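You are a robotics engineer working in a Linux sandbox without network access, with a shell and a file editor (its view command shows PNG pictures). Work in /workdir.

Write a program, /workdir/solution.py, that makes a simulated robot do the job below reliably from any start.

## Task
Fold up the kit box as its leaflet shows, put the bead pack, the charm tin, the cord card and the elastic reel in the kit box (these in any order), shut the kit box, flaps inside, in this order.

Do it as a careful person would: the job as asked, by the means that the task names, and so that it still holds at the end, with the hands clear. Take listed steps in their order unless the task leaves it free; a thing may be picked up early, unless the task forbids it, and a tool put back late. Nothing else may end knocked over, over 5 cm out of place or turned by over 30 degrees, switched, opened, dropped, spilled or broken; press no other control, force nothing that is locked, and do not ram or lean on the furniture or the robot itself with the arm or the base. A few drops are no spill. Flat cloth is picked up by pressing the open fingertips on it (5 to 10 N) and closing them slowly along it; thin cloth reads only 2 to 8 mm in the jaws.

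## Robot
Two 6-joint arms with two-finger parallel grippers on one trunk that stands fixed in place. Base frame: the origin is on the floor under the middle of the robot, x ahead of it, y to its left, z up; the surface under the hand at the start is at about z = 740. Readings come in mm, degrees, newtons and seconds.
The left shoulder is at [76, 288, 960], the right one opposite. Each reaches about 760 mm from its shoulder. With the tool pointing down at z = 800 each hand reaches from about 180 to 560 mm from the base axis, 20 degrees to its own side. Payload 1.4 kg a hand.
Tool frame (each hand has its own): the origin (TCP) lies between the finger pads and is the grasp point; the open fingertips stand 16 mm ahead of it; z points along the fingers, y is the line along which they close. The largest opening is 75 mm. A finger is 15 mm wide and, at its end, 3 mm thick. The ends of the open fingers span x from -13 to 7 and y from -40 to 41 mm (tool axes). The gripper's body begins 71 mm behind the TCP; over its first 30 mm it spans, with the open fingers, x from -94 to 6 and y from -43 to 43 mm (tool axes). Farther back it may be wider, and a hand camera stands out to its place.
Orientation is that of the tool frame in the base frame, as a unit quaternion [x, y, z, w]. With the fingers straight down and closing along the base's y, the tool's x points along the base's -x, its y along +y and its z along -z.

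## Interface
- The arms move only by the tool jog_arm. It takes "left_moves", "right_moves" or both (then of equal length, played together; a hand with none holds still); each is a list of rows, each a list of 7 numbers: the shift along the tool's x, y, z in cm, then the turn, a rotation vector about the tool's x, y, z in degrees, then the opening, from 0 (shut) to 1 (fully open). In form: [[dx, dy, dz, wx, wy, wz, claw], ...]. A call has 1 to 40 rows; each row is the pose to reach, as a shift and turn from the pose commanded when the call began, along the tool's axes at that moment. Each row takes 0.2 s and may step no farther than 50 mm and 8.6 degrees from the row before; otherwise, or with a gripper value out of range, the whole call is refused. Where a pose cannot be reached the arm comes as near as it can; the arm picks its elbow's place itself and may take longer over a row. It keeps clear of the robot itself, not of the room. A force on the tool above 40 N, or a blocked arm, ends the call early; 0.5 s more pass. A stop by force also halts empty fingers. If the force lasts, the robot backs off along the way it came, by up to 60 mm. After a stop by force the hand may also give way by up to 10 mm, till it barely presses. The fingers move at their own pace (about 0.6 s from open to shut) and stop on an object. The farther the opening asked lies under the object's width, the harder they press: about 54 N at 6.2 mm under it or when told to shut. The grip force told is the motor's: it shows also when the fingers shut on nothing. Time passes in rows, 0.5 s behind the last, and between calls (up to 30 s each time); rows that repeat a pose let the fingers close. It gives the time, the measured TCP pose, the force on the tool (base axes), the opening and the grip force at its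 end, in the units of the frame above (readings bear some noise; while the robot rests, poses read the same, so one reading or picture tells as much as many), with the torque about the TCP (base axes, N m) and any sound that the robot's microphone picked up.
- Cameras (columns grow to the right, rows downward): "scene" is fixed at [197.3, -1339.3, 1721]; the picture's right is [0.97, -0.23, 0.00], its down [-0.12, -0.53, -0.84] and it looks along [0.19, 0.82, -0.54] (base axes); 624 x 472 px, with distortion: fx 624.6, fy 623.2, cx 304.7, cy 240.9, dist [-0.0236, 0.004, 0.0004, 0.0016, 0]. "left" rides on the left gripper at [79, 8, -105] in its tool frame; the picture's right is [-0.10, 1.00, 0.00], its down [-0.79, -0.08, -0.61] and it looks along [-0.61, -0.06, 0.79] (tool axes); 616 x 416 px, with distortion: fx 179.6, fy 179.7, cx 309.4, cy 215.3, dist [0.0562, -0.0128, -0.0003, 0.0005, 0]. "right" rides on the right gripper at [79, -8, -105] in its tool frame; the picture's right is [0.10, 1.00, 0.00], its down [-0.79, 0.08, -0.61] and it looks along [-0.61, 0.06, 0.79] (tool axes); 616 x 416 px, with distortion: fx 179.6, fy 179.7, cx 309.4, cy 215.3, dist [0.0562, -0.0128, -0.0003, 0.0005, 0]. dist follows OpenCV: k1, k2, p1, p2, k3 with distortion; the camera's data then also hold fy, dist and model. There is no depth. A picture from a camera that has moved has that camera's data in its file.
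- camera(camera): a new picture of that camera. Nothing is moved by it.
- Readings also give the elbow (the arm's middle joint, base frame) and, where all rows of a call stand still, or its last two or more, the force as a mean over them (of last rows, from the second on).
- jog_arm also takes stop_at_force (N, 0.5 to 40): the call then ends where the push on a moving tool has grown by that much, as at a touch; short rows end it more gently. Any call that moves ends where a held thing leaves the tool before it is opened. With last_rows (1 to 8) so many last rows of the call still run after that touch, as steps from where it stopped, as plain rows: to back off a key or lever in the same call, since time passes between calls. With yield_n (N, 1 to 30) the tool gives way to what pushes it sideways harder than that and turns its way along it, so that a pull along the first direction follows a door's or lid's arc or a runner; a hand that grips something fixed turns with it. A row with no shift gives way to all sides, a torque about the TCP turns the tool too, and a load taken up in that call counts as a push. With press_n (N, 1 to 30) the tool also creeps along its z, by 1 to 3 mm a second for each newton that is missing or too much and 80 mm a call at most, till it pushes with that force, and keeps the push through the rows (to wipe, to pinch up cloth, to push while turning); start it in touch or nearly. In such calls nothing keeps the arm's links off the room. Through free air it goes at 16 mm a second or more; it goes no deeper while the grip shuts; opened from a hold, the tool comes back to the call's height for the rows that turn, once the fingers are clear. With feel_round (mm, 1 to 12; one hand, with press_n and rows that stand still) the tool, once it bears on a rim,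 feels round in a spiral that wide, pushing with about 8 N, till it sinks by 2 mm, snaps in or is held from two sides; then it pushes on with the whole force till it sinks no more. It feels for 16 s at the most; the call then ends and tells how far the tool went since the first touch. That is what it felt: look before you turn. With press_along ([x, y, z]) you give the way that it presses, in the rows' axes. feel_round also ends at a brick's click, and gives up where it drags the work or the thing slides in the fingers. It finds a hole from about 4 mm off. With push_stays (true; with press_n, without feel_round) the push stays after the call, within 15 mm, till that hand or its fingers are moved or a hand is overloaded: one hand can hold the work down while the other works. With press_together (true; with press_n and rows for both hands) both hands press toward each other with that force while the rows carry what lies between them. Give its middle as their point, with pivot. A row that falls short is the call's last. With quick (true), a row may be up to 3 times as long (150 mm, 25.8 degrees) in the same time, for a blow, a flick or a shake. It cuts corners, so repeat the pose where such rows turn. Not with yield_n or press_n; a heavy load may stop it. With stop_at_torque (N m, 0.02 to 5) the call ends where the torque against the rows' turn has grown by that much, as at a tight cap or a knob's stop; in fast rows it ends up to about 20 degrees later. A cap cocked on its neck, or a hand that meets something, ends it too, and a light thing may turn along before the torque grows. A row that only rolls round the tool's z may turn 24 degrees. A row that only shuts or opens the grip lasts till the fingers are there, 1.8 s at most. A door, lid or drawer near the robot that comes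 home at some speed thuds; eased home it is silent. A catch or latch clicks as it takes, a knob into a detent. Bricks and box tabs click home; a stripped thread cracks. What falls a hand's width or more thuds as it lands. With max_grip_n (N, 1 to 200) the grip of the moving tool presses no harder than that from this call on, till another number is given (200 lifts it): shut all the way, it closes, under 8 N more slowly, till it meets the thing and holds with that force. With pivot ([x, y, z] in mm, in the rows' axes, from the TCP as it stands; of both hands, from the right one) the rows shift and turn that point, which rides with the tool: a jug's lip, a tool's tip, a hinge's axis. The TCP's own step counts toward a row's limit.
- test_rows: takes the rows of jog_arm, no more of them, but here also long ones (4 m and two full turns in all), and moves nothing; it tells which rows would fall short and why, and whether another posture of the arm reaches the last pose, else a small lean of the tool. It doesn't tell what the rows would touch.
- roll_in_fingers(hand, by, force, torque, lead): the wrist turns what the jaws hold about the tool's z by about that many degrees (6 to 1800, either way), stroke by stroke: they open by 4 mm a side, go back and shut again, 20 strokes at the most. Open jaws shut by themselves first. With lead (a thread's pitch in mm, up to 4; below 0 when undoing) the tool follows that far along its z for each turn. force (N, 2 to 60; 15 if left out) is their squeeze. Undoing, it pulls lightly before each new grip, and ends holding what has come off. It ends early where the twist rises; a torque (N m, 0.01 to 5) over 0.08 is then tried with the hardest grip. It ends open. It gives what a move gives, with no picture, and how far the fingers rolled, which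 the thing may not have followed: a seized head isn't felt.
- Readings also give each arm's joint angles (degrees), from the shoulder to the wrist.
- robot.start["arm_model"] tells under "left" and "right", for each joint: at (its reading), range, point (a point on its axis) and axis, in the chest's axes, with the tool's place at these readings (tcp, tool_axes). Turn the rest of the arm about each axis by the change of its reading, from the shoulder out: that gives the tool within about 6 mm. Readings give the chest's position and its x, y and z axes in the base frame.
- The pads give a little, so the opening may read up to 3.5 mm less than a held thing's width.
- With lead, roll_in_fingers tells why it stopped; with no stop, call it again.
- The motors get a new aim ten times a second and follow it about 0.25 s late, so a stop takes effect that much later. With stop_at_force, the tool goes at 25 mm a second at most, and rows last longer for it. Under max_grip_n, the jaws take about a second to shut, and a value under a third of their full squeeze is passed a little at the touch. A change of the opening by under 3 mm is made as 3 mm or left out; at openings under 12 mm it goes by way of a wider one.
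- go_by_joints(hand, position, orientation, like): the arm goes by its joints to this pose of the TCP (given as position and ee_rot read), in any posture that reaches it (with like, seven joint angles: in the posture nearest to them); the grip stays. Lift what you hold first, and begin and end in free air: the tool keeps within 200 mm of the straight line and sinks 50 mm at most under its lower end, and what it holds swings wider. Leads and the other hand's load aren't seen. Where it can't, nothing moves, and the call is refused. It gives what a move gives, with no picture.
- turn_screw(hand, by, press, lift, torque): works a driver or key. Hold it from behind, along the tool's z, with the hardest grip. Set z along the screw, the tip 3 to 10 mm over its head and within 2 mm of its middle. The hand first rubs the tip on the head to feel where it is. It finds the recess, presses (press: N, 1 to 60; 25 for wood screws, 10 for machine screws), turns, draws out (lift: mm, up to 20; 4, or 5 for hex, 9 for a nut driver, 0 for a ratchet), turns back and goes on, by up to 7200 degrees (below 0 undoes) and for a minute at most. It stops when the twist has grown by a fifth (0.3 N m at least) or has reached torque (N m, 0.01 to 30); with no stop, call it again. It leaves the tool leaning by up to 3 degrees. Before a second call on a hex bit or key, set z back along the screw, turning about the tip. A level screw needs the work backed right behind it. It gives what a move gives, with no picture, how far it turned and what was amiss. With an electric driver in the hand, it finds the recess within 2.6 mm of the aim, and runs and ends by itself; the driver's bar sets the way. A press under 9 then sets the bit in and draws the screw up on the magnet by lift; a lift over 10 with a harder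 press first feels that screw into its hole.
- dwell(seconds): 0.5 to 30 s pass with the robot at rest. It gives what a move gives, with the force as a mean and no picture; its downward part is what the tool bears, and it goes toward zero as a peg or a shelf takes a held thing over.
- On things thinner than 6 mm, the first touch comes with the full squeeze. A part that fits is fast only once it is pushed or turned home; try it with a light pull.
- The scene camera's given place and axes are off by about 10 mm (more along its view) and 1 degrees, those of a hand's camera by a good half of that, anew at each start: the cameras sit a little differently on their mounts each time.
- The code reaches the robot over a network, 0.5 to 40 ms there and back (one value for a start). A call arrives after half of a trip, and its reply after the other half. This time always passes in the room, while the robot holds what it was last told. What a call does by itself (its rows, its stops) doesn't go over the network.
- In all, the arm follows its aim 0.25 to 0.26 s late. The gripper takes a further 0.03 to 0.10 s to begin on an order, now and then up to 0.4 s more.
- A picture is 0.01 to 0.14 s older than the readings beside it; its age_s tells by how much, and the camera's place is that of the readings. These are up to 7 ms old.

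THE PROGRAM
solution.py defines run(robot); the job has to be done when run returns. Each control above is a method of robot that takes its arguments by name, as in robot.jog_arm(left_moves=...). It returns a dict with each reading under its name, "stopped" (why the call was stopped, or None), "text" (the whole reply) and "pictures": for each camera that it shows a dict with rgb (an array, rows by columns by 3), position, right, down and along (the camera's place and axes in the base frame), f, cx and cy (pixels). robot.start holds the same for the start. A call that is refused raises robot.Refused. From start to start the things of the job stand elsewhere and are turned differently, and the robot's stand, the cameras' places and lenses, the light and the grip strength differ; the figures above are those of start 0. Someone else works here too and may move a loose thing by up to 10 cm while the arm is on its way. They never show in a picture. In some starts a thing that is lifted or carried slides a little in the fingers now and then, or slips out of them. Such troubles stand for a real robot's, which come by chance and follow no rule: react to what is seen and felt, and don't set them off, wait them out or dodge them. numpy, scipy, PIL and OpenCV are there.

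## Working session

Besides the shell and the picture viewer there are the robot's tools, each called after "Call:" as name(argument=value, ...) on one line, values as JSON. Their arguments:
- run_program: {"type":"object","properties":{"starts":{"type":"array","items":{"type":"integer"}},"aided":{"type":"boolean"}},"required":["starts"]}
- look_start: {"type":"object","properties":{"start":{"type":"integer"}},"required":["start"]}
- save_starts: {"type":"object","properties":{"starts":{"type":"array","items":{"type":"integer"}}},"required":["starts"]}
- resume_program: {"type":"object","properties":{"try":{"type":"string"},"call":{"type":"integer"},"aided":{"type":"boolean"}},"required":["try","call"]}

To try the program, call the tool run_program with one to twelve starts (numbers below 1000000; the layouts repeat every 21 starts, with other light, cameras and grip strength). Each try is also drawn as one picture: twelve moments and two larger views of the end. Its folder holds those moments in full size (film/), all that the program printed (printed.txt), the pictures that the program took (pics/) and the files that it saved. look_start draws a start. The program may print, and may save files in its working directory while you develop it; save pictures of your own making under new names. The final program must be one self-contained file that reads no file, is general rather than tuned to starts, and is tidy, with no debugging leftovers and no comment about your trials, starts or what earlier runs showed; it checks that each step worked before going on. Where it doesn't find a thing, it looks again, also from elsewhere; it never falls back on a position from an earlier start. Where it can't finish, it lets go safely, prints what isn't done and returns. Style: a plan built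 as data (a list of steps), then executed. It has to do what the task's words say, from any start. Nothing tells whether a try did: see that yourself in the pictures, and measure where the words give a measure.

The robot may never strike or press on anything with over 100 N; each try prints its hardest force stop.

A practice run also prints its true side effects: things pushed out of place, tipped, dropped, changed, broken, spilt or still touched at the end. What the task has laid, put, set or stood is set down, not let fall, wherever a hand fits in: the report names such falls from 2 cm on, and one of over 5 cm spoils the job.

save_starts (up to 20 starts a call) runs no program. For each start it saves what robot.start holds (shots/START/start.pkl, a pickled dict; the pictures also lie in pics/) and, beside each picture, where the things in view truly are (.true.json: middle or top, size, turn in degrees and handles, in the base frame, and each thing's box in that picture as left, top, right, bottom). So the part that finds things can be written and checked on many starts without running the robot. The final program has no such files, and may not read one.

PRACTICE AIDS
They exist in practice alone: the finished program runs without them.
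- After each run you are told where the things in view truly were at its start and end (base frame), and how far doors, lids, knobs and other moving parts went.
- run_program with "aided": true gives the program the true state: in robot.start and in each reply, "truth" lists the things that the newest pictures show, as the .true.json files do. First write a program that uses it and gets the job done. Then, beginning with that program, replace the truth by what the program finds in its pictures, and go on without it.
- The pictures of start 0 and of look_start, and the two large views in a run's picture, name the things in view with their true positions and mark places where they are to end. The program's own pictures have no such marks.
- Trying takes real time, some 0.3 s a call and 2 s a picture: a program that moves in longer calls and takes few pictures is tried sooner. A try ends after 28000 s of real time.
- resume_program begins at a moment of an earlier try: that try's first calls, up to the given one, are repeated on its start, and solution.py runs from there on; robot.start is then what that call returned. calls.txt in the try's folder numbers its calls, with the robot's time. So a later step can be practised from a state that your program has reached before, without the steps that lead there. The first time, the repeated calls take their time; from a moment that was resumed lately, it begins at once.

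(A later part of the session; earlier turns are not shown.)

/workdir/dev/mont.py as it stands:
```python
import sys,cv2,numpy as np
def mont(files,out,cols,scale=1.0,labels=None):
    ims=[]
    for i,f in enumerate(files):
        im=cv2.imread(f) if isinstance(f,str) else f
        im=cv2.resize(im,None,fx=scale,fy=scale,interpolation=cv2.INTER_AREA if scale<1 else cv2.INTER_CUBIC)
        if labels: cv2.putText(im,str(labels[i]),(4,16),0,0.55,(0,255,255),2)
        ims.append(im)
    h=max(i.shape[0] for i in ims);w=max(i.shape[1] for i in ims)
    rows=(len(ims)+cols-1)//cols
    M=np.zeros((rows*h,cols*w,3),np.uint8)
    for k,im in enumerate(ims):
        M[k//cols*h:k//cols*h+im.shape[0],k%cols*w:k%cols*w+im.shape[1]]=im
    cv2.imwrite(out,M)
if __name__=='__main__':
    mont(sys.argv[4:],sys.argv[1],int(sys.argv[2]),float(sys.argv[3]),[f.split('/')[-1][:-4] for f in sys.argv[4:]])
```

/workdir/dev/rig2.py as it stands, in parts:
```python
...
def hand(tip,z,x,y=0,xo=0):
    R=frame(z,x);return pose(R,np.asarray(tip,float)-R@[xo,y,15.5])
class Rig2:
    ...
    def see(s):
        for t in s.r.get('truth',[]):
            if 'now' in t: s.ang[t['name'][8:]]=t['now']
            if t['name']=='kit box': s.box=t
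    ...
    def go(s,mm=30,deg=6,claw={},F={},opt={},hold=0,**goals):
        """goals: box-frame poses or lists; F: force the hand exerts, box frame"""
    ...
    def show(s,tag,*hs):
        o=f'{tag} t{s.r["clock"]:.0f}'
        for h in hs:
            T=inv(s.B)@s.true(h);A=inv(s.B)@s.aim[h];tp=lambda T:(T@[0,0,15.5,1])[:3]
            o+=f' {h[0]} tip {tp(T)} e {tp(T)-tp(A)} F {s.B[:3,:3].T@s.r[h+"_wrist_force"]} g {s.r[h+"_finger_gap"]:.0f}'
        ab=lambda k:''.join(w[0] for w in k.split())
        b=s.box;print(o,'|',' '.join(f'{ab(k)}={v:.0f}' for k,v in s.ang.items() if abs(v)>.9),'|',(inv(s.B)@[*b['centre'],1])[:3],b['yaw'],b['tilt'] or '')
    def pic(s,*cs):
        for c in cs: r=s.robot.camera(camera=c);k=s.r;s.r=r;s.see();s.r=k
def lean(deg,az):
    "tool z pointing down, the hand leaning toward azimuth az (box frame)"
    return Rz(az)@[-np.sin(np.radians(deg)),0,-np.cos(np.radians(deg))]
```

Call:
run_program(starts=[19], aided=true)

```text
start 19: the program ran to its end; ended at 67 s after 32 calls; force stops 0; side effects: kit box is still touched; picture: runs/005_start19/film.png
truly, at the start (base frame, mm): kit box middle [462.0, 67.0, 741.0], turned -93.0 degrees; bead pack middle [333.0, -183.0, 754.0], turned -81.0 degrees; kit box inside top [464.0, 67.0, 743.0], turned -93.0 degrees; charm tin middle [402.0, -173.0, 754.0], turned -81.0 degrees; cord card middle [476.0, -162.0, 754.0], turned -81.0 degrees; elastic reel middle [550.0, -151.0, 754.0], turned -81.0 degrees; beige goods board middle [442.0, -167.0, 743.0], turned -81.0 degrees; kit box inner wall middle [327.0, 74.0, 741.0], turned to 0.0 degrees (shut 90.0, open 0.0); kit box wall top middle [351.0, 73.0, 741.0], turned to -0.0 degrees (shut 90.0, open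 0.0); kit box front wall middle [376.0, 72.0, 741.0], turned to -0.0 degrees (shut 90.0, open 0.0); kit box right front ear middle [367.0, -46.0, 741.0], turned to -0.0 degrees (shut 90.0, open 0.0); kit box left front ear middle [381.0, 190.0, 741.0], turned to -0.0 degrees (shut 90.0, open 0.0); kit box right side middle [455.0, -51.0, 741.0], turned to 0.0 degrees (shut 90.0, open 0.0); kit box left side middle [469.0, 185.0, 741.0], turned to 0.0 degrees (shut 90.0, open 0.0); kit box right back ear middle [540.0, -56.0, 741.0], turned to 0.0 degrees (shut 90.0, open 0.0); kit box back wall middle [548.0, 62.0, 741.0], turned to -0.0 degrees (shut 90.0, open 0.0)
truly, at the end (base frame, mm): kit box middle [462.0, 67.0, 741.0], turned -93.0 degrees; bead pack middle [333.0, -183.0, 754.0], turned -81.0 degrees; kit box inside top [464.0, 67.0, 743.0], turned -93.0 degrees; charm tin middle [402.0, -173.0, 754.0], turned -81.0 degrees; cord card middle [476.0, -162.0, 754.0], turned -81.0 degrees; elastic reel middle [550.0, -151.0, 754.0], turned -81.0 degrees; kit box left side middle [469.0, 185.0, 741.0], turned to 0.0 degrees (shut 90.0, open 0.0); kit box right side middle [455.0, -51.0, 742.0], turned to 0.0 degrees (shut 90.0, open 0.0); kit box left back ear middle [554.0, 179.0, 742.0], turned to 0.0 degrees (shut 90.0, open 0.0); kit box left front ear middle [381.0, 189.0, 742.0], turned to 0.0 degrees (shut 90.0, open 0.0); kit box front wall middle [376.0, 72.0, 742.0], turned to 0.0 degrees (shut 90.0, open 0.0); kit box right front ear middle [367.0, -46.0, 742.0], turned to -0.0 degrees (shut 90.0, open 0.0); kit box back wall middle [548.0, 62.0, 741.0], turned to 0.0 degrees (shut 90.0, open 0.0); kit box right back ear middle [540.0, -56.0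, 742.0], turned to 0.0 degrees (shut 90.0, open 0.0); kit box wall top middle [352.0, 73.0, 742.0], turned to -0.0 degrees (shut 90.0, open 0.0); kit box inner wall middle [327.0, 74.0, 742.0], turned to -0.0 degrees (shut 90.0, open 0.0)
truly, parts that move: kit box inner wall turns from 90 (shut) to 0 (open) degrees: 0 at the start, 0 to 0 on the way, -0 at the end; kit box wall top turns from 90 (shut) to 0 (open) degrees: -0 at the start, -0 to -0 on the way, -0 at the end; kit box front wall turns from 90 (shut) to 0 (open) degrees: -0 at the start, -0 to -0 on the way, 0 at the end; kit box right front ear turns from 90 (shut) to 0 (open) degrees: -0 at the start, -0 to -0 on the way, -0 at the end; kit box left front ear turns from 90 (shut) to 0 (open) degrees: -0 at the start, -0 to -0 on the way, 0 at the end; kit box right side turns from 90 (shut) to 0 (open) degrees: 0 at the start, 0 to 0 on the way, 0 at the end; kit box left side turns from 90 (shut) to 0 (open) degrees: 0 at the start, 0 to 0 on the way, 0 at the end; kit box right back ear turns from 90 (shut) to 0 (open) degrees: 0 at the start, 0 to 0 on the way, 0 at the end
| [-0.  0.  1.] -93.0 
s1 t5 l tip [-151.6   -2.9   13.5] e [-1.6 -2.9 -1.5] F [ 0.7 -5.9  0.6] g 0 r tip [50.8  0.4 11.5] e [ 0.8  0.4 -3.5] F [ 4.7 -9.2  1. ] g 0 |  | [-0.  0.  1.] -93.0 
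s2 t5 l tip [-150.1    1.8   14.3] e [-0.1  1.8 -0.7] F [-0.7  0.4  0.9] g 0 r tip [51.5 -3.  10.5] e [ 1.5 -3.  -4.5] F [-4.2  8.2 -3.8] g 0 |  | [-0.  0.  1.] -93.0 
press0 t6 r tip [49.8 -2.1  2.6] e [-0.2 -2.1  0.6] F [-0.7  0.9  2.4] g 0 |  | [-0.  0.  1.] -93.0 
press4 t7 r tip [50.7 -1.4  1.6] e [ 0.7 -1.4 -0.4] F [-1.4 -0.8  4.6] g 0 |  | [-0.  0.  1.] -93.0 
press8 t8 r tip [51.4 -1.4  0.1] e [ 1.4 -1.4 -1.9] F [-0.8  1.5  7.2] g 0 |  | [-0.  0.  1.] -93.0 
press12 t9 r tip [51.8 -1.8 -1.6] e [ 1.8 -1.8 -3.6] F [ 2.  -3.7 12.1] g 0 |  | [-0.  0.  1.] -93.0 
down t10 l tip [-153.1   -4.1   -1. ] e [-3.1 -4.1 -1. ] F [-0.1 -4.2  6.2] g 0 |  | [-0.  0.  1.] -93.0 
in t11 l tip [-138.2   -4.5    1.1] e [ 3.8 -4.5  1.1] F [-4.4  2.   1.9] g 0 |  | [1.  0.1 1. ] -93.0 
arc10 t12 l tip [-126.9   -3.5   10.6] e [14.  -3.5  2.2] F [-0.9  5.8 -2. ] g 0 |  | [1.  0.1 1. ] -93.0 
arc20 t13 l tip [-126.    -4.7   16.6] e [12.9 -4.7  0.9] F [-0.8  2.6 -2.4] g 0 |  | [1.  0.1 1. ] -93.0 
arc35 t15 l tip [-120.1   -2.7   28.1] e [13.6 -2.7  2.5] F [-1.4  5.5 -2.2] g 0 |  | [1.  0.1 1. ] -93.0 
arc50 t16 l tip [-112.3   -4.1   36.8] e [13.9 -4.1  2.8] F [-1.2  5.3 -0.2] g 0 |  | [1.  0.1 1. ] -93.0 
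fold90 t18 l tip [-95.8  -2.1  36.7] e [ 2.7 -2.1  0.7] F [-0.9  5.1 -1.8] g 0 |  | [1.  0.1 1. ] -93.0 
  back t20 l tip [-128.8    3.    21.2] e [1.7 3.  1.7] F [ 1.  -0.4  3.2] g 0 |  | [1.  0.1 1. ] -93.0 
fold110 t23 l tip [-85.1  -3.5  34.3] e [ 1.5 -3.5  0.4] F [-1.   3.5 -1.3] g 0 |  | [-0.  0.  1.] -93.0 
  back t25 l tip [-130.3    1.4   20. ] e [0.2 1.4 0.5] F [-0.1 -6.8  2.8] g 0 |  | [-0.  0.  1.] -93.0 
fold130 t29 l tip [-74.6  -3.1  27.9] e [ 1.4 -3.1  0.1] F [-1.  -1.3  1.9] g 0 |  | [-0.  0.  1.] -93.0 
  back t31 l tip [-130.    -0.2   18.6] e [ 0.6 -0.2 -0.9] F [ 1.7 -9.3  1.9] g 0 |  | [-0.  0.  1.] -93.0 
fold150 t36 l tip [-67.1  -1.8  19.1] e [ 1.1 -1.8  0.6] F [-0.4  1.6  1.6] g 0 |  | [-0.  0.  1.] -93.0 
  back t38 l tip [-129.7   -0.4   19.6] e [ 0.9 -0.4  0.1] F [ 1.1 -5.1  0.5] g 0 |  | [-0.  0.  1.] -93.0 
fold170 t44 l tip [-62.9  -1.8   7.4] e [ 1.2 -1.8  0.3] F [-0.9  1.3  2. ] g 0 |  | [-0.  0.  1.] -93.0 
  back t46 l tip [-128.6    0.2   19.2] e [ 1.9  0.2 -0.3] F [ 1.4 -7.   2.4] g 0 |  | [-0.  0.  1.] -93.0 
wait t66 |  | [-0.  0.  1.] -93.0
```

```bash
cd /workdir; head -3 runs/005_start19/printed.txt; ls runs/005_start19/pics/*.png | tail -7; python3 - <<'E'
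import glob,cv2,sys;sys.path.insert(0,'dev')
from mont import mont
f=sorted(glob.glob('runs/005_start19/pics/*.png'))[3:]
mont([cv2.resize(cv2.imread(x)[120:280,220:420],None,fx=3,fy=3,interpolation=cv2.INTER_CUBIC) for x in f[:2]]+[f[3]],'v/a.png',3)
E
```

```text
above t3 l tip [-151.7   -1.9   77.8] e [-1.7 -1.9 -2.2] F [ 1.1 -9.7  0.3] g 0 r tip [50.9 -0.8 80.8] e [ 0.9 -0.8  0.8] F [ 5.  -9.9 -0.4] g 0 |  | [-0.  0.  1.] -93.0 
near t4 l tip [-151.8   -1.2   14.2] e [-1.8 -1.2 -0.8] F [ 0.9 -3.2  2.2] g 0 r tip [49.9 -2.1 15.6] e [-0.1 -2.1  0.6] F [ 0.9 -2.7  2.6] g 0 |  | [-0.  0.  1.] -93.0 
s1 t5 l tip [-151.6   -2.9   13.5] e [-1.6 -2.9 -1.5] F [ 0.7 -5.9  0.6] g 0 r tip [50.8  0.4 11.5] e [ 0.8  0.4 -3.5] F [ 4.7 -9.2  1. ] g 0 |  | [-0.  0.  1.] -93.0 
runs/005_start19/pics/011_left.png
runs/005_start19/pics/014_left.png
runs/005_start19/pics/019_left.png
runs/005_start19/pics/020_scene.png
runs/005_start19/pics/037_left.png
runs/005_start19/pics/038_right.png
runs/005_start19/pics/039_scene.png
```

View /workdir/v/a.png

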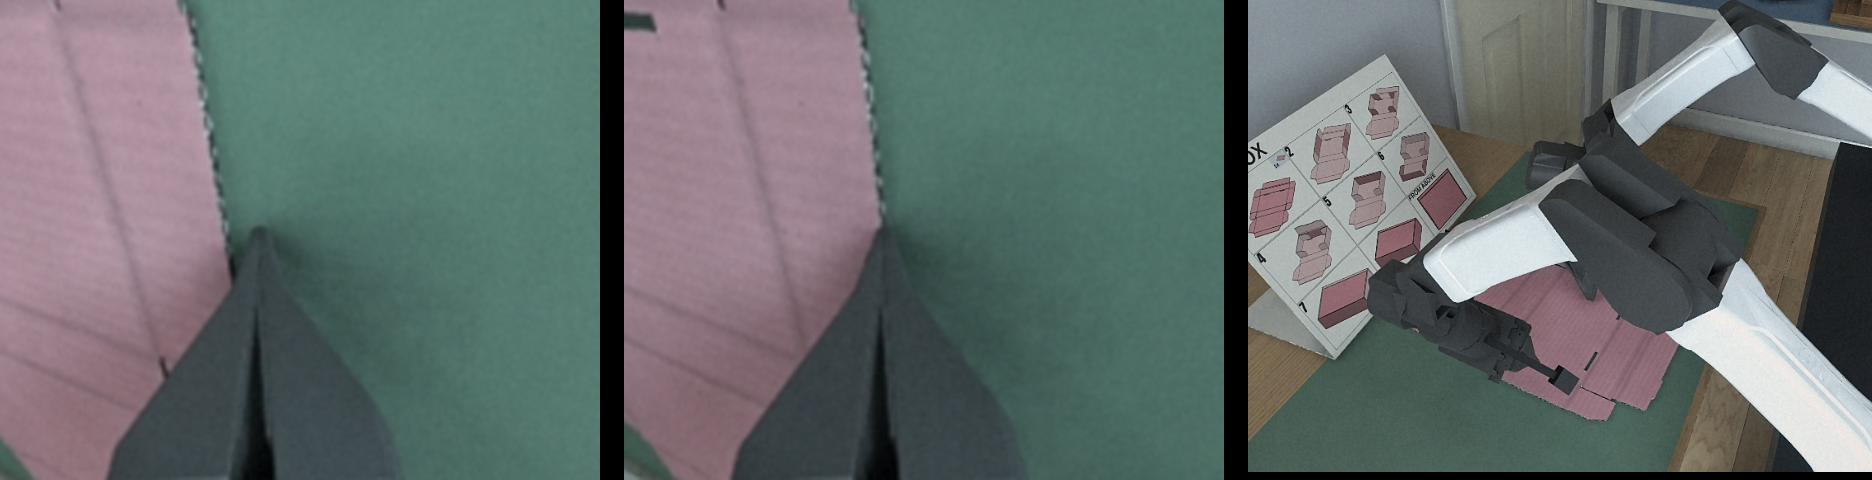

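```bash
cd /workdir; cat > dev/e4.py <<'E'
def run(robot):
    g=Rig2(robot);X=[0,-1,0]
    H=lambda z:hand([70,0,z],lean(30,0),X)
    g.go(left=hand([-150,0,80],lean(0,180),X),right=H(80),claw=dict(left=0,right=0))
    g.go(right=H(10));g.go(right=H(2),F=dict(right=[0,0,-12]),mm=5)
    V=[('wedge',0,X,0,0,0),('wedge',8,X,0,0,0),('wedge',-10,X,0,0,0),('pad',8,X,.4,1,0),('pad',20,X,.4,1,0),('+x',0,[1,-1e-3,0],0,0,6.5),('+x',12,[1,0,0],0,0,6.5),('+x',-12,[1,0,0],0,0,6.5),('corner',0,[1,-1,0],0,0,6.5)]
    for name,phi,x,claw,y,xo in V:
        print('==',name,phi)
        Lh=lambda px,z:hand([px,0,z],lean(phi,0),x,y*claw*37.5,xo)
        g.go(left=Lh(-152,50),claw=dict(left=claw));g.go(left=Lh(-152,8))
        g.go(left=Lh(-150,0),F=dict(left=[0,0,-3]),mm=5);g.show('down','left')
        g.go(left=Lh(-141,0),F=dict(left=[4,0,-2]),mm=3,hold=1);g.show('in','left')
        g.go(left=Lh(-140,10),F=dict(left=[4,0,0]),mm=2);g.show('up','left')
        g.go(left=Lh(-155,20),mm=10);g.show('off','left')
E
cat dev/lib1.py dev/rig2.py dev/e4.py > solution.py
```

```text
(no output)
```

Call:
run_program(starts=[19], aided=true)

```text
start 19: the program ran to its end; ended at 72 s after 57 calls; force stops 0; side effects: kit box is still touched; picture: runs/006_start19/film.png
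truly, at the start (base frame, mm): kit box middle [462.0, 67.0, 741.0], turned -93.0 degrees; bead pack middle [333.0, -183.0, 754.0], turned -81.0 degrees; kit box inside top [464.0, 67.0, 743.0], turned -93.0 degrees; charm tin middle [402.0, -173.0, 754.0], turned -81.0 degrees; cord card middle [476.0, -162.0, 754.0], turned -81.0 degrees; elastic reel middle [550.0, -151.0, 754.0], turned -81.0 degrees; beige goods board middle [442.0, -167.0, 743.0], turned -81.0 degrees; kit box inner wall middle [327.0, 74.0, 741.0], turned to 0.0 degrees (shut 90.0, open 0.0); kit box wall top middle [351.0, 73.0, 741.0], turned to -0.0 degrees (shut 90.0, open 0.0); kit box front wall middle [376.0, 72.0, 741.0], turned to -0.0 degrees (shut 90.0, open 0.0); kit box right front ear middle [367.0, -46.0, 741.0], turned to -0.0 degrees (shut 90.0, open 0.0); kit box left front ear middle [381.0, 190.0, 741.0], turned to -0.0 degrees (shut 90.0, open 0.0); kit box right side middle [455.0, -51.0, 741.0], turned to 0.0 degrees (shut 90.0, open 0.0); kit box left side middle [469.0, 185.0, 741.0], turned to 0.0 degrees (shut 90.0, open 0.0); kit box right back ear middle [540.0, -56.0, 741.0], turned to 0.0 degrees (shut 90.0, open 0.0); kit box back wall middle [548.0, 62.0, 741.0], turned to -0.0 degrees (shut 90.0, open 0.0)
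truly, at the end (base frame, mm): kit box middle [462.0, 67.0, 741.0], turned -93.0 degrees; bead pack middle [333.0, -183.0, 754.0], turned -81.0 degrees; kit box inside top [464.0, 66.0, 743.0], turned -93.0 degrees; charm tin middle [402.0, -173.0, 754.0], turned -81.0 degrees; cord card middle [476.0, -162.0, 754.0], turned -81.0 degrees; elastic reel middle [550.0, -151.0, 754.0], turned -81.0 degrees; kit box right side middle [456.0, -51.0, 742.0], turned to 0.1 degrees (shut 90.0, open 0.0); kit box left side middle [469.0, 185.0, 742.0], turned to 1.2 degrees (shut 90.0, open 0.0); kit box right front ear middle [368.0, -46.0, 742.0], turned to 0.0 degrees (shut 90.0, open 0.0); kit box left back ear middle [554.0, 179.0, 742.0], turned to 0.1 degrees (shut 90.0, open 0.0); kit box right back ear middle [541.0, -56.0, 742.0], turned to 0.0 degrees (shut 90.0, open 0.0); kit box left front ear middle [381.0, 189.0, 742.0], turned to 0.0 degrees (shut 90.0, open 0.0); kit box front wall middle [377.0, 71.0, 742.0], turned to 0.0 degrees (shut 90.0, open 0.0); kit box back wall middle [548.0, 62.0, 742.0], turned to 0.0 degrees (shut 90.0, open 0.0); kit box wall top middle [352.0, 73.0, 742.0], turned to -0.0 degrees (shut 90.0, open 0.0); kit box inner wall middle [327.0, 74.0, 742.0], turned to -0.0 degrees (shut 90.0, open 0.0)
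truly, parts that move: kit box inner wall turns from 90 (shut) to 0 (open) degrees: 0 at the start, 0 to 0 on the way, -0 at the end; kit box wall top turns from 90 (shut) to 0 (open) degrees: -0 at the start, -0 to -0 on the way, -0 at the end; kit box front wall turns from 90 (shut) to 0 (open) degrees: -0 at the start, -0 to -0 on the way, 0 at the end; kit box right front ear turns from 90 (shut) to 0 (open) degrees: -0 at the start, -0 to -0 on the way, 0 at the end; kit box left front ear turns from 90 (shut) to 0 (open) degrees: -0 at the start, -0 to -0 on the way, 0 at the end; kit box right side turns from 90 (shut) to 0 (open) degrees: 0 at the start, 0 to 0.1 on the way, 0.1 at the end; kit box left side turns from 90 (shut) to 0 (open) degrees: 0 at the start, 0 to 7.7 on the way, 1.2 at the end; kit box right back ear turns from 90 (shut) to 0 (open) degrees: 0 at the start, 0 to 0 on the way, 0 at the end
.  1.] -93.0 
in t30 l tip [-117.7   -2.2    3.6] e [ 8.5 -2.2  5.7] F [-4.6 -5.9  4.6] g 30 |  | [-0.  0.  1.] -93.0 
up t32 l tip [-103.8   -0.5    8.7] e [21.3 -0.5  0.8] F [ 0.2  2.  -1.4] g 30 |  | [-0.  0.  1.] -93.0 
off t33 l tip [-140.8   -1.3   15.8] e [-0.6 -1.3 -2.1] F [ 1.   7.  -2.2] g 30 |  | [-0.  0.  1.] -93.0 
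== pad 20
down t36 l tip [-136.2   -0.7    6.6] e [-0.3 -0.7 11.7] F [-3.  -5.3  8.3] g 30 |  | [-0.  0.  1.] -93.0 
in t37 l tip [-124.6   -1.9    6.7] e [ 2.3 -1.9 11.8] F [-5.5 -4.6  6.5] g 30 |  | [-0.  0.  1.] -93.0 
up t39 l tip [-108.6   -2.4    8.8] e [17.3 -2.4  3.9] F [ 2.1  6.8 -2.4] g 30 |  | [-0.  0.  1.] -93.0 
off t40 l tip [-141.    -4.4   11.7] e [-0.1 -4.4 -3.2] F [0.1 2.  0. ] g 30 |  | [-0.  0.  1.] -93.0 
== +x 0
down t46 l tip [-157.1   -6.5   -2.2] e [-0.6 -6.5 -2.2] F [-1.2 -5.   5.8] g 0 |  | [-0.  0.  1.] -93.0 
in t47 l tip [-143.5   -6.    -1.3] e [ 4.  -6.  -1.3] F [-5.2 -4.4  3.4] g 0 |  | [-0.  0.  1.] -93.0 
up t49 l tip [-124.9   -3.1   13.8] e [21.6 -3.1  3.8] F [-0.4 -0.6 -1.3] g 0 | ls=1 | [-0.  0.  1.] -93.0 
off t50 l tip [-158.7    0.3   19.3] e [ 2.8  0.3 -0.7] F [ 0.5 -1.2 -1.3] g 0 | ls=1 | [-0.  0.  1.] -93.0 
== +x 12
down t52 l tip [-157.9   -5.    -0.6] e [-1.6 -5.  -2. ] F [-1.2 -0.2  6.9] g 0 | ls=1 | [-0.  0.  1.] -93.0 
in t54 l tip [-144.4   -6.5    0.1] e [ 3.  -6.5 -1.2] F [-5.8 -6.   2.9] g 0 | ls=1 | [1.  0.1 1. ] -93.0 
up t56 l tip [-143.7   -5.5    7.3] e [ 2.6 -5.5 -4. ] F [-4.   1.2 -3.8] g 0 | ls=8 | [1.  0.1 2. ] -93.0 
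off t57 l tip [-161.     1.5   24. ] e [0.3 1.5 2.7] F [ 1.6  3.8 -1.3] g 0 |  | [1.  0.1 1. ] -93.0 
== +x -12
down t60 l tip [-157.6   -5.    -0.7] e [-1.3 -5.   0.7] F [-2.  -0.   7.2] g 0 |  | [1.  0.1 1. ] -93.0 
in t61 l tip [-141.5   -4.6    0.5] e [ 5.9 -4.6  1.8] F [-4.4 -2.3  4.6] g 0 |  | [1.  0.1 1. ] -93.0 
up t63 l tip [-126.1   -8.7   10. ] e [20.3 -8.7  1.3] F [-0.5 -1.3 -2.8] g 0 |  | [1.  0.1 1. ] -93.0 
off t64 l tip [-158.7   -0.5   19.6] e [ 2.7 -0.5  0.9] F [ 0.5 -0.4 -2.4] g 0 |  | [1.  0.1 1. ] -93.0 
== corner 0
down t68 l tip [-156.6   -1.5   -1.7] e [-2.  -6.1 -1.7] F [-1.2 -3.9  6.3] g 0 |  | [-0.  0.  1.] -93.0 
in t69 l tip [-143.1   -1.7   -1.2] e [ 2.4 -6.3 -1.2] F [-4.6 -6.   4. ] g 0 |  | [-0.  0.  1.] -93.0 
up t71 l tip [-124.6    3.2   13. ] e [20.  -1.4  3. ] F [ 0.4  6.4 -4.2] g 0 | ls=1 | [-0.  0.  1.] -93.0 
off t72 l tip [-160.6    7.3   21.9] e [-1.   2.7  1.9] F [ 1.5 -0.3 -0.5] g 0 | ls=1 | [-0.  0.  1.] -93.0
```

```bash
cd /workdir; head -22 runs/006_start19/printed.txt
```

```text
== wedge 0
down t8 l tip [-151.6   -5.1   -1.5] e [-1.6 -5.1 -1.5] F [-1.  -1.3  5.3] g 0 |  | [-0.  0.  1.] -93.0 
in t9 l tip [-139.2   -5.3   -1. ] e [ 1.8 -5.3 -1. ] F [-6.5 -6.2  3.9] g 0 |  | [-0.  0.  1.] -93.0 
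up t11 l tip [-138.7   -5.     5.6] e [ 1.3 -5.  -4.4] F [-4.4 -1.4 -3.3] g 0 | ls=7 | [-0.  0.  2.] -93.0 
off t12 l tip [-149.6    0.6   20.7] e [5.4 0.6 0.7] F [ 2.2  9.4 -2.9] g 0 |  | [-0.  0.  1.] -93.0 
== wedge 8
down t14 l tip [-151.4   -3.9   -1.2] e [-1.4 -3.9 -1.2] F [-0.5  0.1  4.6] g 0 |  | [-0.  0.  1.] -93.0 
in t16 l tip [-139.9   -4.9   -0.8] e [ 1.1 -4.9 -0.8] F [-6.  -6.1  2.2] g 0 |  | [-0.  0.  1.] -93.0 
up t18 l tip [-139.4   -4.7    6. ] e [ 0.6 -4.7 -4. ] F [-5.5 -0.9 -3.7] g 0 | ls=7 | [-0.  0.  2.] -93.0 
off t18 l tip [-155.6   -2.4   20.1] e [-0.6 -2.4  0.1] F [ 1.3  0.8 -1.3] g 0 |  | [-0.  0.  1.] -93.0 
== wedge -10
down t21 l tip [-150.6   -7.1   -1.4] e [-0.6 -7.1 -1.4] F [-0.3 -4.1  5.9] g 0 |  | [-0.  0.  1.] -93.0 
in t23 l tip [-138.6   -5.7   -0.8] e [ 2.4 -5.7 -0.8] F [-6.3 -5.4  3.6] g 0 |  | [-0.  0.  1.] -93.0 
up t25 l tip [-117.1   -3.    13.7] e [22.9 -3.   3.7] F [-1.9 -3.2 -1.4] g 0 | ls=1 | [-0.  0.  1.] -93.0 
off t26 l tip [-152.7   -0.8   18.7] e [ 2.3 -0.8 -1.3] F [ 0.6 -2.4 -2.1] g 0 | ls=1 | [-0.  0.  1.] -93.0 
== pad 8
down t29 l tip [-135.9   -0.9    3.3] e [-0.7 -0.9  5.4] F [-1.  -0.2  6. ] g 30 |  | [-0.  0.  1.] -93.0 
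in t30 l tip [-117.7   -2.2    3.6] e [ 8.5 -2.2  5.7] F [-4.6 -5.9  4.6] g 30 |  | [-0.  0.  1.] -93.0 
up t32 l tip [-103.8   -0.5    8.7] e [21.3 -0.5  0.8] F [ 0.2  2.  -1.4] g 30 |  | [-0.  0.  1.] -93.0 
off t33 l tip [-140.8   -1.3   15.8] e [-0.6 -1.3 -2.1] F [ 1.   7.  -2.2] g 30 |  | [-0.  0.  1.] -93.0 
== pad 20
down t36 l tip [-136.2   -0.7    6.6] e [-0.3 -0.7 11.7] F [-3.  -5.3  8.3] g 30 |  | [-0.  0.  1.] -93.0 
```

```bash
cd /workdir; cat > dev/e5.py <<'E'
def run(robot):
    g=Rig2(robot);X=[0,-1,0]
    H=lambda z:hand([10,0,z],lean(30,0),X)
    Lh=lambda px,z,phi=5:hand([px,0,z],lean(phi,0),X)
    g.go(left=Lh(-152,60),right=H(80),claw=dict(left=0,right=0))
    g.go(right=H(10),left=Lh(-152,8));g.go(right=H(2),left=Lh(-150,0),F=dict(left=[0,0,-3],right=[0,0,-12]),mm=5)
    g.go(left=Lh(-141,0),F=dict(left=[4,0,-2]),mm=3,hold=1);g.show('in','left')
    arc=lambda a,r:Lh(-96.5-r*np.cos(np.radians(a))-1,1+r*np.sin(np.radians(a)),np.interp(a,[30,90],[5,-20]))
    for a in(10,20,30,40,50):
        c,s=np.cos(np.radians(a)),np.sin(np.radians(a))
        g.go(left=arc(a,43),F=dict(left=[4*c+s,0,-4*s+c]),mm=3);g.show(f'arc{a}','left')
    g.pic('left','right')
    for top in(70,90,110,130,150,170):
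        g.go(left=[arc(a,35) for a in range(60,top+1,10)],mm=6,hold=1);g.show(f'fold{top}','left')
        if top==130: g.pic('left','right')
        g.go(left=[arc(a,37) for a in range(top,0,-20)],mm=15);g.show(f'  back','left')
    g.r=robot.dwell(seconds=20);g.see();g.show('wait');g.pic('left','right')
E
cat dev/lib1.py dev/rig2.py dev/e5.py > solution.py; cat > dev/last.sh <<'E'
#!/bin/bash
# montage of the pictures of the newest run: last.sh cols scale [first [count]]
d=$(ls -d /workdir/runs/* | tail -1); python3 /workdir/dev/mont.py /workdir/v/a.png ${1:-3} ${2:-0.8} $(ls $d/pics/*.png | tail -n +$((4+${3:-0})) | head -${4:-12})
E
chmod +x dev/last.sh
```

```text
(no output)
```

Call:
run_program(starts=[19], aided=true)

```text
start 19: the program ran to its end; ended at 68 s after 28 calls; force stops 0; side effects: kit box is still touched; picture: runs/007_start19/film.png
truly, at the start (base frame, mm): kit box middle [462.0, 67.0, 741.0], turned -93.0 degrees; bead pack middle [333.0, -183.0, 754.0], turned -81.0 degrees; kit box inside top [464.0, 67.0, 743.0], turned -93.0 degrees; charm tin middle [402.0, -173.0, 754.0], turned -81.0 degrees; cord card middle [476.0, -162.0, 754.0], turned -81.0 degrees; elastic reel middle [550.0, -151.0, 754.0], turned -81.0 degrees; beige goods board middle [442.0, -167.0, 743.0], turned -81.0 degrees; kit box inner wall middle [327.0, 74.0, 741.0], turned to 0.0 degrees (shut 90.0, open 0.0); kit box wall top middle [351.0, 73.0, 741.0], turned to -0.0 degrees (shut 90.0, open 0.0); kit box front wall middle [376.0, 72.0, 741.0], turned to -0.0 degrees (shut 90.0, open 0.0); kit box right front ear middle [367.0, -46.0, 741.0], turned to -0.0 degrees (shut 90.0, open 0.0); kit box left front ear middle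 [381.0, 190.0, 741.0], turned to -0.0 degrees (shut 90.0, open 0.0); kit box right side middle [455.0, -51.0, 741.0], turned to 0.0 degrees (shut 90.0, open 0.0); kit box left side middle [469.0, 185.0, 741.0], turned to 0.0 degrees (shut 90.0, open 0.0); kit box right back ear middle [540.0, -56.0, 741.0], turned to 0.0 degrees (shut 90.0, open 0.0); kit box back wall middle [548.0, 62.0, 741.0], turned to -0.0 degrees (shut 90.0, open 0.0)
truly, at the end (base frame, mm): kit box middle [462.0, 67.0, 741.0], turned -93.0 degrees; kit box inside top [464.0, 67.0, 743.0], turned -93.0 degrees; elastic reel middle [550.0, -151.0, 754.0], turned -81.0 degrees; kit box left side middle [469.0, 185.0, 742.0], turned to 0.0 degrees (shut 90.0, open 0.0); kit box front wall middle [377.0, 72.0, 742.0], turned to 0.0 degrees (shut 90.0, open 0.0); kit box left front ear middle [381.0, 189.0, 742.0], turned to 0.0 degrees (shut 90.0, open 0.0); kit box left back ear middle [554.0, 180.0, 742.0], turned to 0.0 degrees (shut 90.0, open 0.0); kit box back wall middle [548.0, 62.0, 741.0], turned to 0.0 degrees (shut 90.0, open 0.0); kit box right side middle [456.0, -51.0, 742.0], turned to 0.0 degrees (shut 90.0, open 0.0); kit box wall top middle [352.0, 73.0, 742.0], turned to -0.0 degrees (shut 90.0, open 0.0); kit box right front ear middle [368.0, -46.0, 742.0], turned to 0.0 degrees (shut 90.0, open 0.0); kit box inner wall middle [327.0, 74.0, 742.0], turned to -0.0 degrees (shut 90.0, open 0.0); kit box right back ear middle [540.0, -56.0, 742.0], turned to 0.0 degrees (shut 90.0, open 0.0); kit box lid middle [628.0, 57.0, 741.0], turned to -0.0 degrees (shut 90.0, open 0.0); kit box left lid wing middle [637.0, 165.0, 741.0], turned to -0.0 degrees (shut 90.0, open 0.0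); kit box right lid wing middle [625.0, -51.0, 741.0], turned to 0.0 degrees (shut 90.0, open 0.0)
truly, parts that move: kit box inner wall turns from 90 (shut) to 0 (open) degrees: 0 at the start, 0 to 0 on the way, -0 at the end; kit box wall top turns from 90 (shut) to 0 (open) degrees: -0 at the start, -0 to -0 on the way, -0 at the end; kit box front wall turns from 90 (shut) to 0 (open) degrees: -0 at the start, -0 to -0 on the way, 0 at the end; kit box right front ear turns from 90 (shut) to 0 (open) degrees: -0 at the start, -0 to -0 on the way, 0 at the end; kit box left front ear turns from 90 (shut) to 0 (open) degrees: -0 at the start, -0 to -0 on the way, 0 at the end; kit box right side turns from 90 (shut) to 0 (open) degrees: 0 at the start, 0 to 0 on the way, 0 at the end; kit box left side turns from 90 (shut) to 0 (open) degrees: 0 at the start, 0 to 11.6 on the way, 0 at the end; kit box right back ear turns from 90 (shut) to 0 (open) degrees: 0 at the start, 0 to 0 on the way, 0 at the end
in t6 l tip [-139.4   -5.3   -0.5] e [ 1.6 -5.3 -0.5] F [-5.4 -5.   2.4] g 0 |  | [1.  0.1 1. ] -93.0 
arc10 t8 l tip [-139.    -4.6    6.1] e [ 0.8 -4.6 -2.4] F [-2.1  4.9 -4.6] g 0 | ls=7 | [1.  0.1 1. ] -93.0 
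arc20 t9 l tip [-137.9   -4.9   10.5] e [-0.  -4.9 -5.2] F [-3.6  4.5 -4.1] g 0 | ls=12 | [1.  0.1 1. ] -93.0 
arc30 t10 l tip [-114.7   -3.7   21.1] e [20.  -3.7 -1.4] F [ 0.3 -1.3 -0.9] g 0 |  | [1.  0.1 1. ] -93.0 
arc40 t11 l tip [-111.1   -6.7   23.3] e [19.3 -6.7 -5.3] F [ 1.6  4.7 -0.9] g 0 |  | [1.  0.1 1. ] -93.0 
arc50 t12 l tip [-109.    -6.5   27.8] e [16.1 -6.5 -6.2] F [ 1.9  5.6 -1. ] g 0 |  | [1.  0.1 1. ] -93.0 
fold70 t13 l tip [-110.5   -2.    32.7] e [-1.  -2.  -1.2] F [ 0.7  5.4 -1.7] g 0 |  | [1.  0.1 1. ] -93.0 
  back t15 l tip [-136.2   -0.5    6.5] e [-2.2 -0.5 -1. ] F [-1.  -6.9  2.6] g 0 |  | [1.  0.1 1. ] -93.0 
fold90 t18 l tip [-97.1  -1.7  33.5] e [ 0.4 -1.7 -2.5] F [ 1.   4.8 -0.1] g 0 |  | [1.  0.1 1. ] -93.0 
  back t20 l tip [-135.4    0.9    8.6] e [-1.5  0.9  1.2] F [1.1 1.2 2. ] g 0 |  | [1.  0.1 1. ] -93.0 
fold110 t23 l tip [-85.3  -3.3  33. ] e [ 0.2 -3.3 -0.9] F [ 0.5 -3.1  2.4] g 0 |  | [1.  0.1 1. ] -93.0 
  back t25 l tip [-134.3    0.2    7.7] e [-0.4  0.2  0.2] F [1.  4.3 0.9] g 0 |  | [1.  0.1 1. ] -93.0 
fold130 t29 l tip [-74.9  -0.7  27.9] e [ 0.1 -0.7  0.1] F [-0.2 -1.   3.2] g 0 |  | [1.  0.1 1. ] -93.0 
  back t32 l tip [-135.2   -0.2    6.8] e [-1.3 -0.2 -0.7] F [-0.9 -3.   2.7] g 0 |  | [1.  0.1 1. ] -93.0 
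fold150 t36 l tip [-66.   -1.7  18. ] e [ 1.2 -1.7 -0.5] F [-1.3 -4.2  1.4] g 0 |  | [-0.  0.  1.] -93.0 
  back t39 l tip [-135.     0.1    6.9] e [-1.   0.1 -0.5] F [ 0.1 -5.2  3.1] g 0 |  | [-0.  0.  1.] -93.0 
fold170 t44 l tip [-62.7  -2.9   5.9] e [ 0.3 -2.9 -1.2] F [-1.5 -2.   2.5] g 0 |  | [-0.  0.  1.] -93.0 
  back t48 l tip [-134.7    0.     5.8] e [-0.8  0.  -1.6] F [1.1 2.3 2.3] g 0 |  | [-0.  0.  1.] -93.0 
wait t68 |  | [-0.  0.  1.] -93.0
```

```bash
cd /workdir; dev/last.sh
```

```text
(no output)
```

View /workdir/v/a.png

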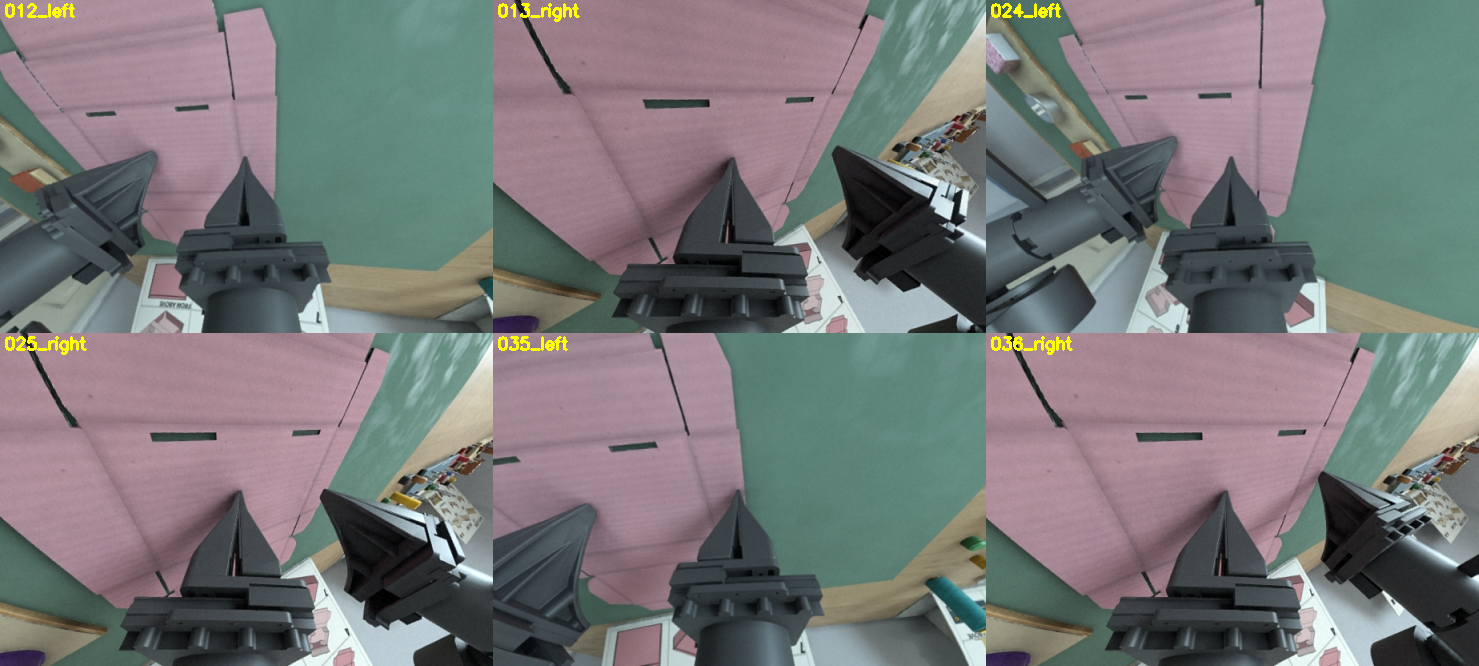

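```bash
cd /workdir; cat > dev/e6.py <<'E'
def run(robot):
    g=Rig2(robot);X=[0,-1,0]
    H=lambda z:hand([30,0,z],lean(30,0),X)
    g.go(left=hand([-150,0,80],lean(0,180),X),right=H(80),claw=dict(left=0,right=0))
    g.go(right=H(10));g.go(right=H(2),F=dict(right=[0,0,-18]),mm=5)
    V=[('pad',-5,X,.8,1,0,4),('wedge',5,X,0,0,0,8),('pad',-5,X,.8,1,0,8),('+x',12,[1,0,0],0,0,6.5,8)]
    for name,phi,x,claw,y,xo,N in V:
        print('==',name,phi,N)
        Lh=lambda px,z:hand([px,0,z],lean(phi,0),x,y*claw*37.5,xo)
        g.go(left=Lh(-155,60),claw=dict(left=claw));g.go(left=Lh(-152,8))
        g.go(left=Lh(-150,0),F=dict(left=[0,0,-3]),mm=5);g.show('down','left')
        g.go(left=Lh(-141,0),F=dict(left=[3,0,-2]),mm=3);g.show('in','left')
        g.go(left=Lh(-141,0),F=dict(left=[N,0,-2]),mm=3,hold=1);g.show('in','left')
        g.go(left=Lh(-140,7),F=dict(left=[N,0,0]),mm=4);g.show('up','left')
        g.go(left=Lh(-137,14),F=dict(left=[N*.8,0,0]),mm=4);g.show('up','left')
        g.go(left=Lh(-130,20),F=dict(left=[N*.5,0,0]),mm=4);g.show('up','left')
        g.go(left=Lh(-155,20),mm=10);g.show('off','left')
        if g.ang['left side']>8: break
E
cat dev/lib1.py dev/rig2.py dev/e6.py > solution.py
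```

```text
(no output)
```

Call:
run_program(starts=[19], aided=true)

```text
start 19: the program ran to its end; ended at 45 s after 39 calls; force stops 0; side effects: kit box is still touched; picture: runs/008_start19/film.png
truly, at the start (base frame, mm): kit box middle [462.0, 67.0, 741.0], turned -93.0 degrees; bead pack middle [333.0, -183.0, 754.0], turned -81.0 degrees; kit box inside top [464.0, 67.0, 743.0], turned -93.0 degrees; charm tin middle [402.0, -173.0, 754.0], turned -81.0 degrees; cord card middle [476.0, -162.0, 754.0], turned -81.0 degrees; elastic reel middle [550.0, -151.0, 754.0], turned -81.0 degrees; beige goods board middle [442.0, -167.0, 743.0], turned -81.0 degrees; kit box inner wall middle [327.0, 74.0, 741.0], turned to 0.0 degrees (shut 90.0, open 0.0); kit box wall top middle [351.0, 73.0, 741.0], turned to -0.0 degrees (shut 90.0, open 0.0); kit box front wall middle [376.0, 72.0, 741.0], turned to -0.0 degrees (shut 90.0, open 0.0); kit box right front ear middle [367.0, -46.0, 741.0], turned to -0.0 degrees (shut 90.0, open 0.0); kit box left front ear middle [381.0, 190.0, 741.0], turned to -0.0 degrees (shut 90.0, open 0.0); kit box right side middle [455.0, -51.0, 741.0], turned to 0.0 degrees (shut 90.0, open 0.0); kit box left side middle [469.0, 185.0, 741.0], turned to 0.0 degrees (shut 90.0, open 0.0); kit box right back ear middle [540.0, -56.0, 741.0], turned to 0.0 degrees (shut 90.0, open 0.0); kit box back wall middle [548.0, 62.0, 741.0], turned to -0.0 degrees (shut 90.0, open 0.0)
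truly, at the end (base frame, mm): kit box middle [462.0, 67.0, 741.0], turned -93.0 degrees; bead pack middle [333.0, -183.0, 754.0], turned -81.0 degrees; kit box inside top [464.0, 67.0, 743.0], turned -93.0 degrees; charm tin middle [402.0, -173.0, 754.0], turned -81.0 degrees; cord card middle [476.0, -162.0, 754.0], turned -81.0 degrees; elastic reel middle [550.0, -151.0, 754.0], turned -81.0 degrees; kit box left side middle [469.0, 185.0, 742.0], turned to 0.1 degrees (shut 90.0, open 0.0); kit box right side middle [455.0, -51.0, 742.0], turned to 0.0 degrees (shut 90.0, open 0.0); kit box front wall middle [376.0, 72.0, 742.0], turned to 0.0 degrees (shut 90.0, open 0.0); kit box left back ear middle [554.0, 179.0, 742.0], turned to 0.0 degrees (shut 90.0, open 0.0); kit box left front ear middle [381.0, 189.0, 742.0], turned to 0.0 degrees (shut 90.0, open 0.0); kit box back wall middle [548.0, 62.0, 741.0], turned to 0.0 degrees (shut 90.0, open 0.0); kit box right front ear middle [368.0, -46.0, 742.0], turned to 0.0 degrees (shut 90.0, open 0.0); kit box wall top middle [352.0, 73.0, 742.0], turned to -0.0 degrees (shut 90.0, open 0.0); kit box right back ear middle [540.0, -56.0, 742.0], turned to 0.0 degrees (shut 90.0, open 0.0); kit box inner wall middle [327.0, 74.0, 742.0], turned to -0.0 degrees (shut 90.0, open 0.0)
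truly, parts that move: kit box inner wall turns from 90 (shut) to 0 (open) degrees: 0 at the start, 0 to 0 on the way, -0 at the end; kit box wall top turns from 90 (shut) to 0 (open) degrees: -0 at the start, -0 to -0 on the way, -0 at the end; kit box front wall turns from 90 (shut) to 0 (open) degrees: -0 at the start, -0 to -0 on the way, 0 at the end; kit box right front ear turns from 90 (shut) to 0 (open) degrees: -0 at the start, -0 to -0 on the way, 0 at the end; kit box left front ear turns from 90 (shut) to 0 (open) degrees: -0 at the start, -0 to -0 on the way, 0 at the end; kit box right side turns from 90 (shut) to 0 (open) degrees: 0 at the start, 0 to 0 on the way, 0 at the end; kit box left side turns from 90 (shut) to 0 (open) degrees: 0 at the start, 0 to 14.1 on the way, 0.1 at the end; kit box right back ear turns from 90 (shut) to 0 (open) degrees: 0 at the start, 0 to 0 on the way, 0 at the end
 -2.5] g 60 |  | [-0.  0.  1.] -93.0 
up t14 l tip [-87.6  -2.6  22.6] e [12.5 -2.6 -0.1] F [ 0.1 -0.5 -3. ] g 60 |  | [-0.  0.  1.] -93.0 
off t15 l tip [-122.6   -0.2   23.2] e [ 2.6 -0.2  0.6] F [ 1.   5.8 -1.7] g 60 |  | [-0.  0.  1.] -93.0 
== wedge 5 8
down t18 l tip [-152.9   -3.7   -1.5] e [-2.9 -3.7 -1.5] F [-0.7  2.6  5.6] g 0 |  | [-0.  0.  1.] -93.0 
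in t19 l tip [-140.1   -3.7   -0.7] e [ 0.9 -3.7 -0.7] F [-4.6 -1.9  1.3] g 0 |  | [-0.  0.  1.] -93.0 
in t20 l tip [-138.1   -3.4   -0.9] e [ 2.9 -3.4 -0.9] F [-8.7  2.5  4.3] g 0 |  | [-0.  0.  1.] -93.0 
up t21 l tip [-138.    -3.3    4.5] e [ 2.  -3.3 -2.5] F [-7.7 -1.7 -3.1] g 0 | ls=6 | [-0.  0.  1.] -93.0 
up t22 l tip [-137.4   -3.4    9.4] e [-0.4 -3.4 -4.6] F [-7.4  0.  -4.5] g 0 | ls=12 | [-0.  0.  1.] -93.0 
up t23 l tip [-108.6   -4.    21.4] e [21.4 -4.   1.4] F [-0.7 -2.6 -1.5] g 0 |  | [-0.  0.  1.] -93.0 
off t24 l tip [-155.9   -2.1   17.7] e [-0.9 -2.1 -2.3] F [ 1.2  1.9 -0.6] g 0 |  | [-0.  0.  1.] -93.0 
== pad -5 8
down t26 l tip [-121.9   -4.8    1.2] e [-1.8 -4.8 -1.4] F [-1.5 -1.7  5.4] g 60 |  | [-0.  0.  1.] -93.0 
in t28 l tip [-107.8   -4.9    1.9] e [ 3.3 -4.9 -0.7] F [-4.4 -6.4  3.7] g 60 |  | [-0.  0.  1.] -93.0 
in t29 l tip [-105.3   -5.     2.6] e [ 5.8 -5.   0. ] F [-9.7 -8.3  2.9] g 61 |  | [-0.  0.  1.] -93.0 
up t30 l tip [-105.    -4.8    5.9] e [ 5.1 -4.8 -3.7] F [-7.2  0.5 -4.2] g 61 | ls=3 | [-0.  0.  1.] -93.0 
up t31 l tip [-72.   -8.4  20.9] e [35.1 -8.4  4.3] F [-2.5 -6.4 -1.8] g 60 |  | [-0.  0.  1.] -93.0 
up t32 l tip [-75.1  -3.4  26.2] e [25.  -3.4  3.6] F [-0.3 -0.4 -2.5] g 60 |  | [-0.  0.  1.] -93.0 
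off t33 l tip [-122.8   -1.    22.2] e [ 2.3 -1.  -0.4] F [ 1.9  6.6 -0.9] g 60 |  | [-0.  0.  1.] -93.0 
== +x 12 8
down t39 l tip [-157.7   -6.3   -0.4] e [-1.3 -6.3 -1.8] F [0.1 1.3 5.6] g 0 |  | [-0.  0.  1.] -93.0 
in t40 l tip [-144.8   -7.    -0. ] e [ 2.5 -7.  -1.4] F [-4.4 -4.9  3.6] g 0 |  | [-0.  0.  1.] -93.0 
in t41 l tip [-142.8   -7.2    0.3] e [ 4.5 -7.2 -1. ] F [-7.9  0.3  4.7] g 0 |  | [-0.  0.  1.] -93.0 
up t42 l tip [-142.5   -6.4    5.4] e [ 3.8 -6.4 -3. ] F [-6.8  4.2 -2.7] g 0 | ls=5 | [-0.  0.  1.] -93.0 
up t43 l tip [-142.2   -6.5   10.5] e [ 1.2 -6.5 -4.9] F [-7.4 -1.6 -3.6] g 0 | ls=12 | [-0.  0.  1.] -93.0 
up t44 l tip [-142.3   -6.7   12.6] e [-6.  -6.7 -8.8] F [-5.4  0.2 -5.1] g 0 | ls=14 | [-0.  0.  1.] -93.0 
off t45 l tip [-162.9    0.5   21.6] e [-1.6  0.5  0.2] F [ 2.1  7.8 -1.3] g 0 |  | [-0.  0.  1.] -93.0
```

```bash
cd /workdir
cat > dev/e6.py <<'E'
def run(robot):
    g=Rig2(robot);X=[0,-1,0]
    H=lambda z:hand([40,0,z],lean(30,0),X)
    g.go(left=hand([-150,0,80],lean(0,180),X),right=H(80),claw=dict(left=0,right=0))
    g.go(right=H(10));g.go(right=H(2),F=dict(right=[0,0,-20]),mm=5)
    V=[('wedge',5,X,0,12),('+x',12,[1,0,0],6.5,12),('+x',12,[1,0,0],6.5,16)]
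    for name,phi,x,xo,N in V:
        print('==',name,phi,N)
        Lh=lambda px,z,phi=phi:hand([px,0,z],lean(phi,0),x,0,xo)
        g.go(left=Lh(-155,60));g.go(left=Lh(-152,8))
        g.go(left=Lh(-150,0),F=dict(left=[0,0,-3]),mm=5)
        g.go(left=Lh(-141,0),F=dict(left=[3,0,-3]),mm=3)
        g.go(left=Lh(-141,0),F=dict(left=[N,0,-3]),mm=3,hold=1);g.show('in','left')
        for a,n in[(10,1),(20,1),(28,.8),(36,.6),(45,.4)]:
            g.go(left=Lh(-96.5-44*np.cos(np.radians(a)),43*np.sin(np.radians(a))),F=dict(left=[N*n,0,0]),mm=4);g.show(f'up{a}','left')
        if g.ang['left side']>20: break
        g.go(left=Lh(-155,30),mm=10)
    arc=lambda a,r:Lh(-96.5-r*np.cos(np.radians(a))-1,1+r*np.sin(np.radians(a)),np.interp(a,[30,90],[5,-20]))
    for top in(70,90,110,130,150):
        g.go(left=[arc(a,35) for a in range(60,top+1,10)],mm=6,hold=1,F=dict(left=[3*np.sin(np.radians(top)),0,3*np.cos(np.radians(top))]));g.show(f'fold{top}','left')
        if top==130: g.pic('left','right')
        g.go(left=[arc(a,37) for a in range(top,20,-20)],mm=15);g.show(f'  back','left')
    g.r=robot.dwell(seconds=20);g.see();g.show('wait');g.pic('left','right')
E
cat dev/lib1.py dev/rig2.py dev/e6.py > solution.py
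```

```text
(no output)
```

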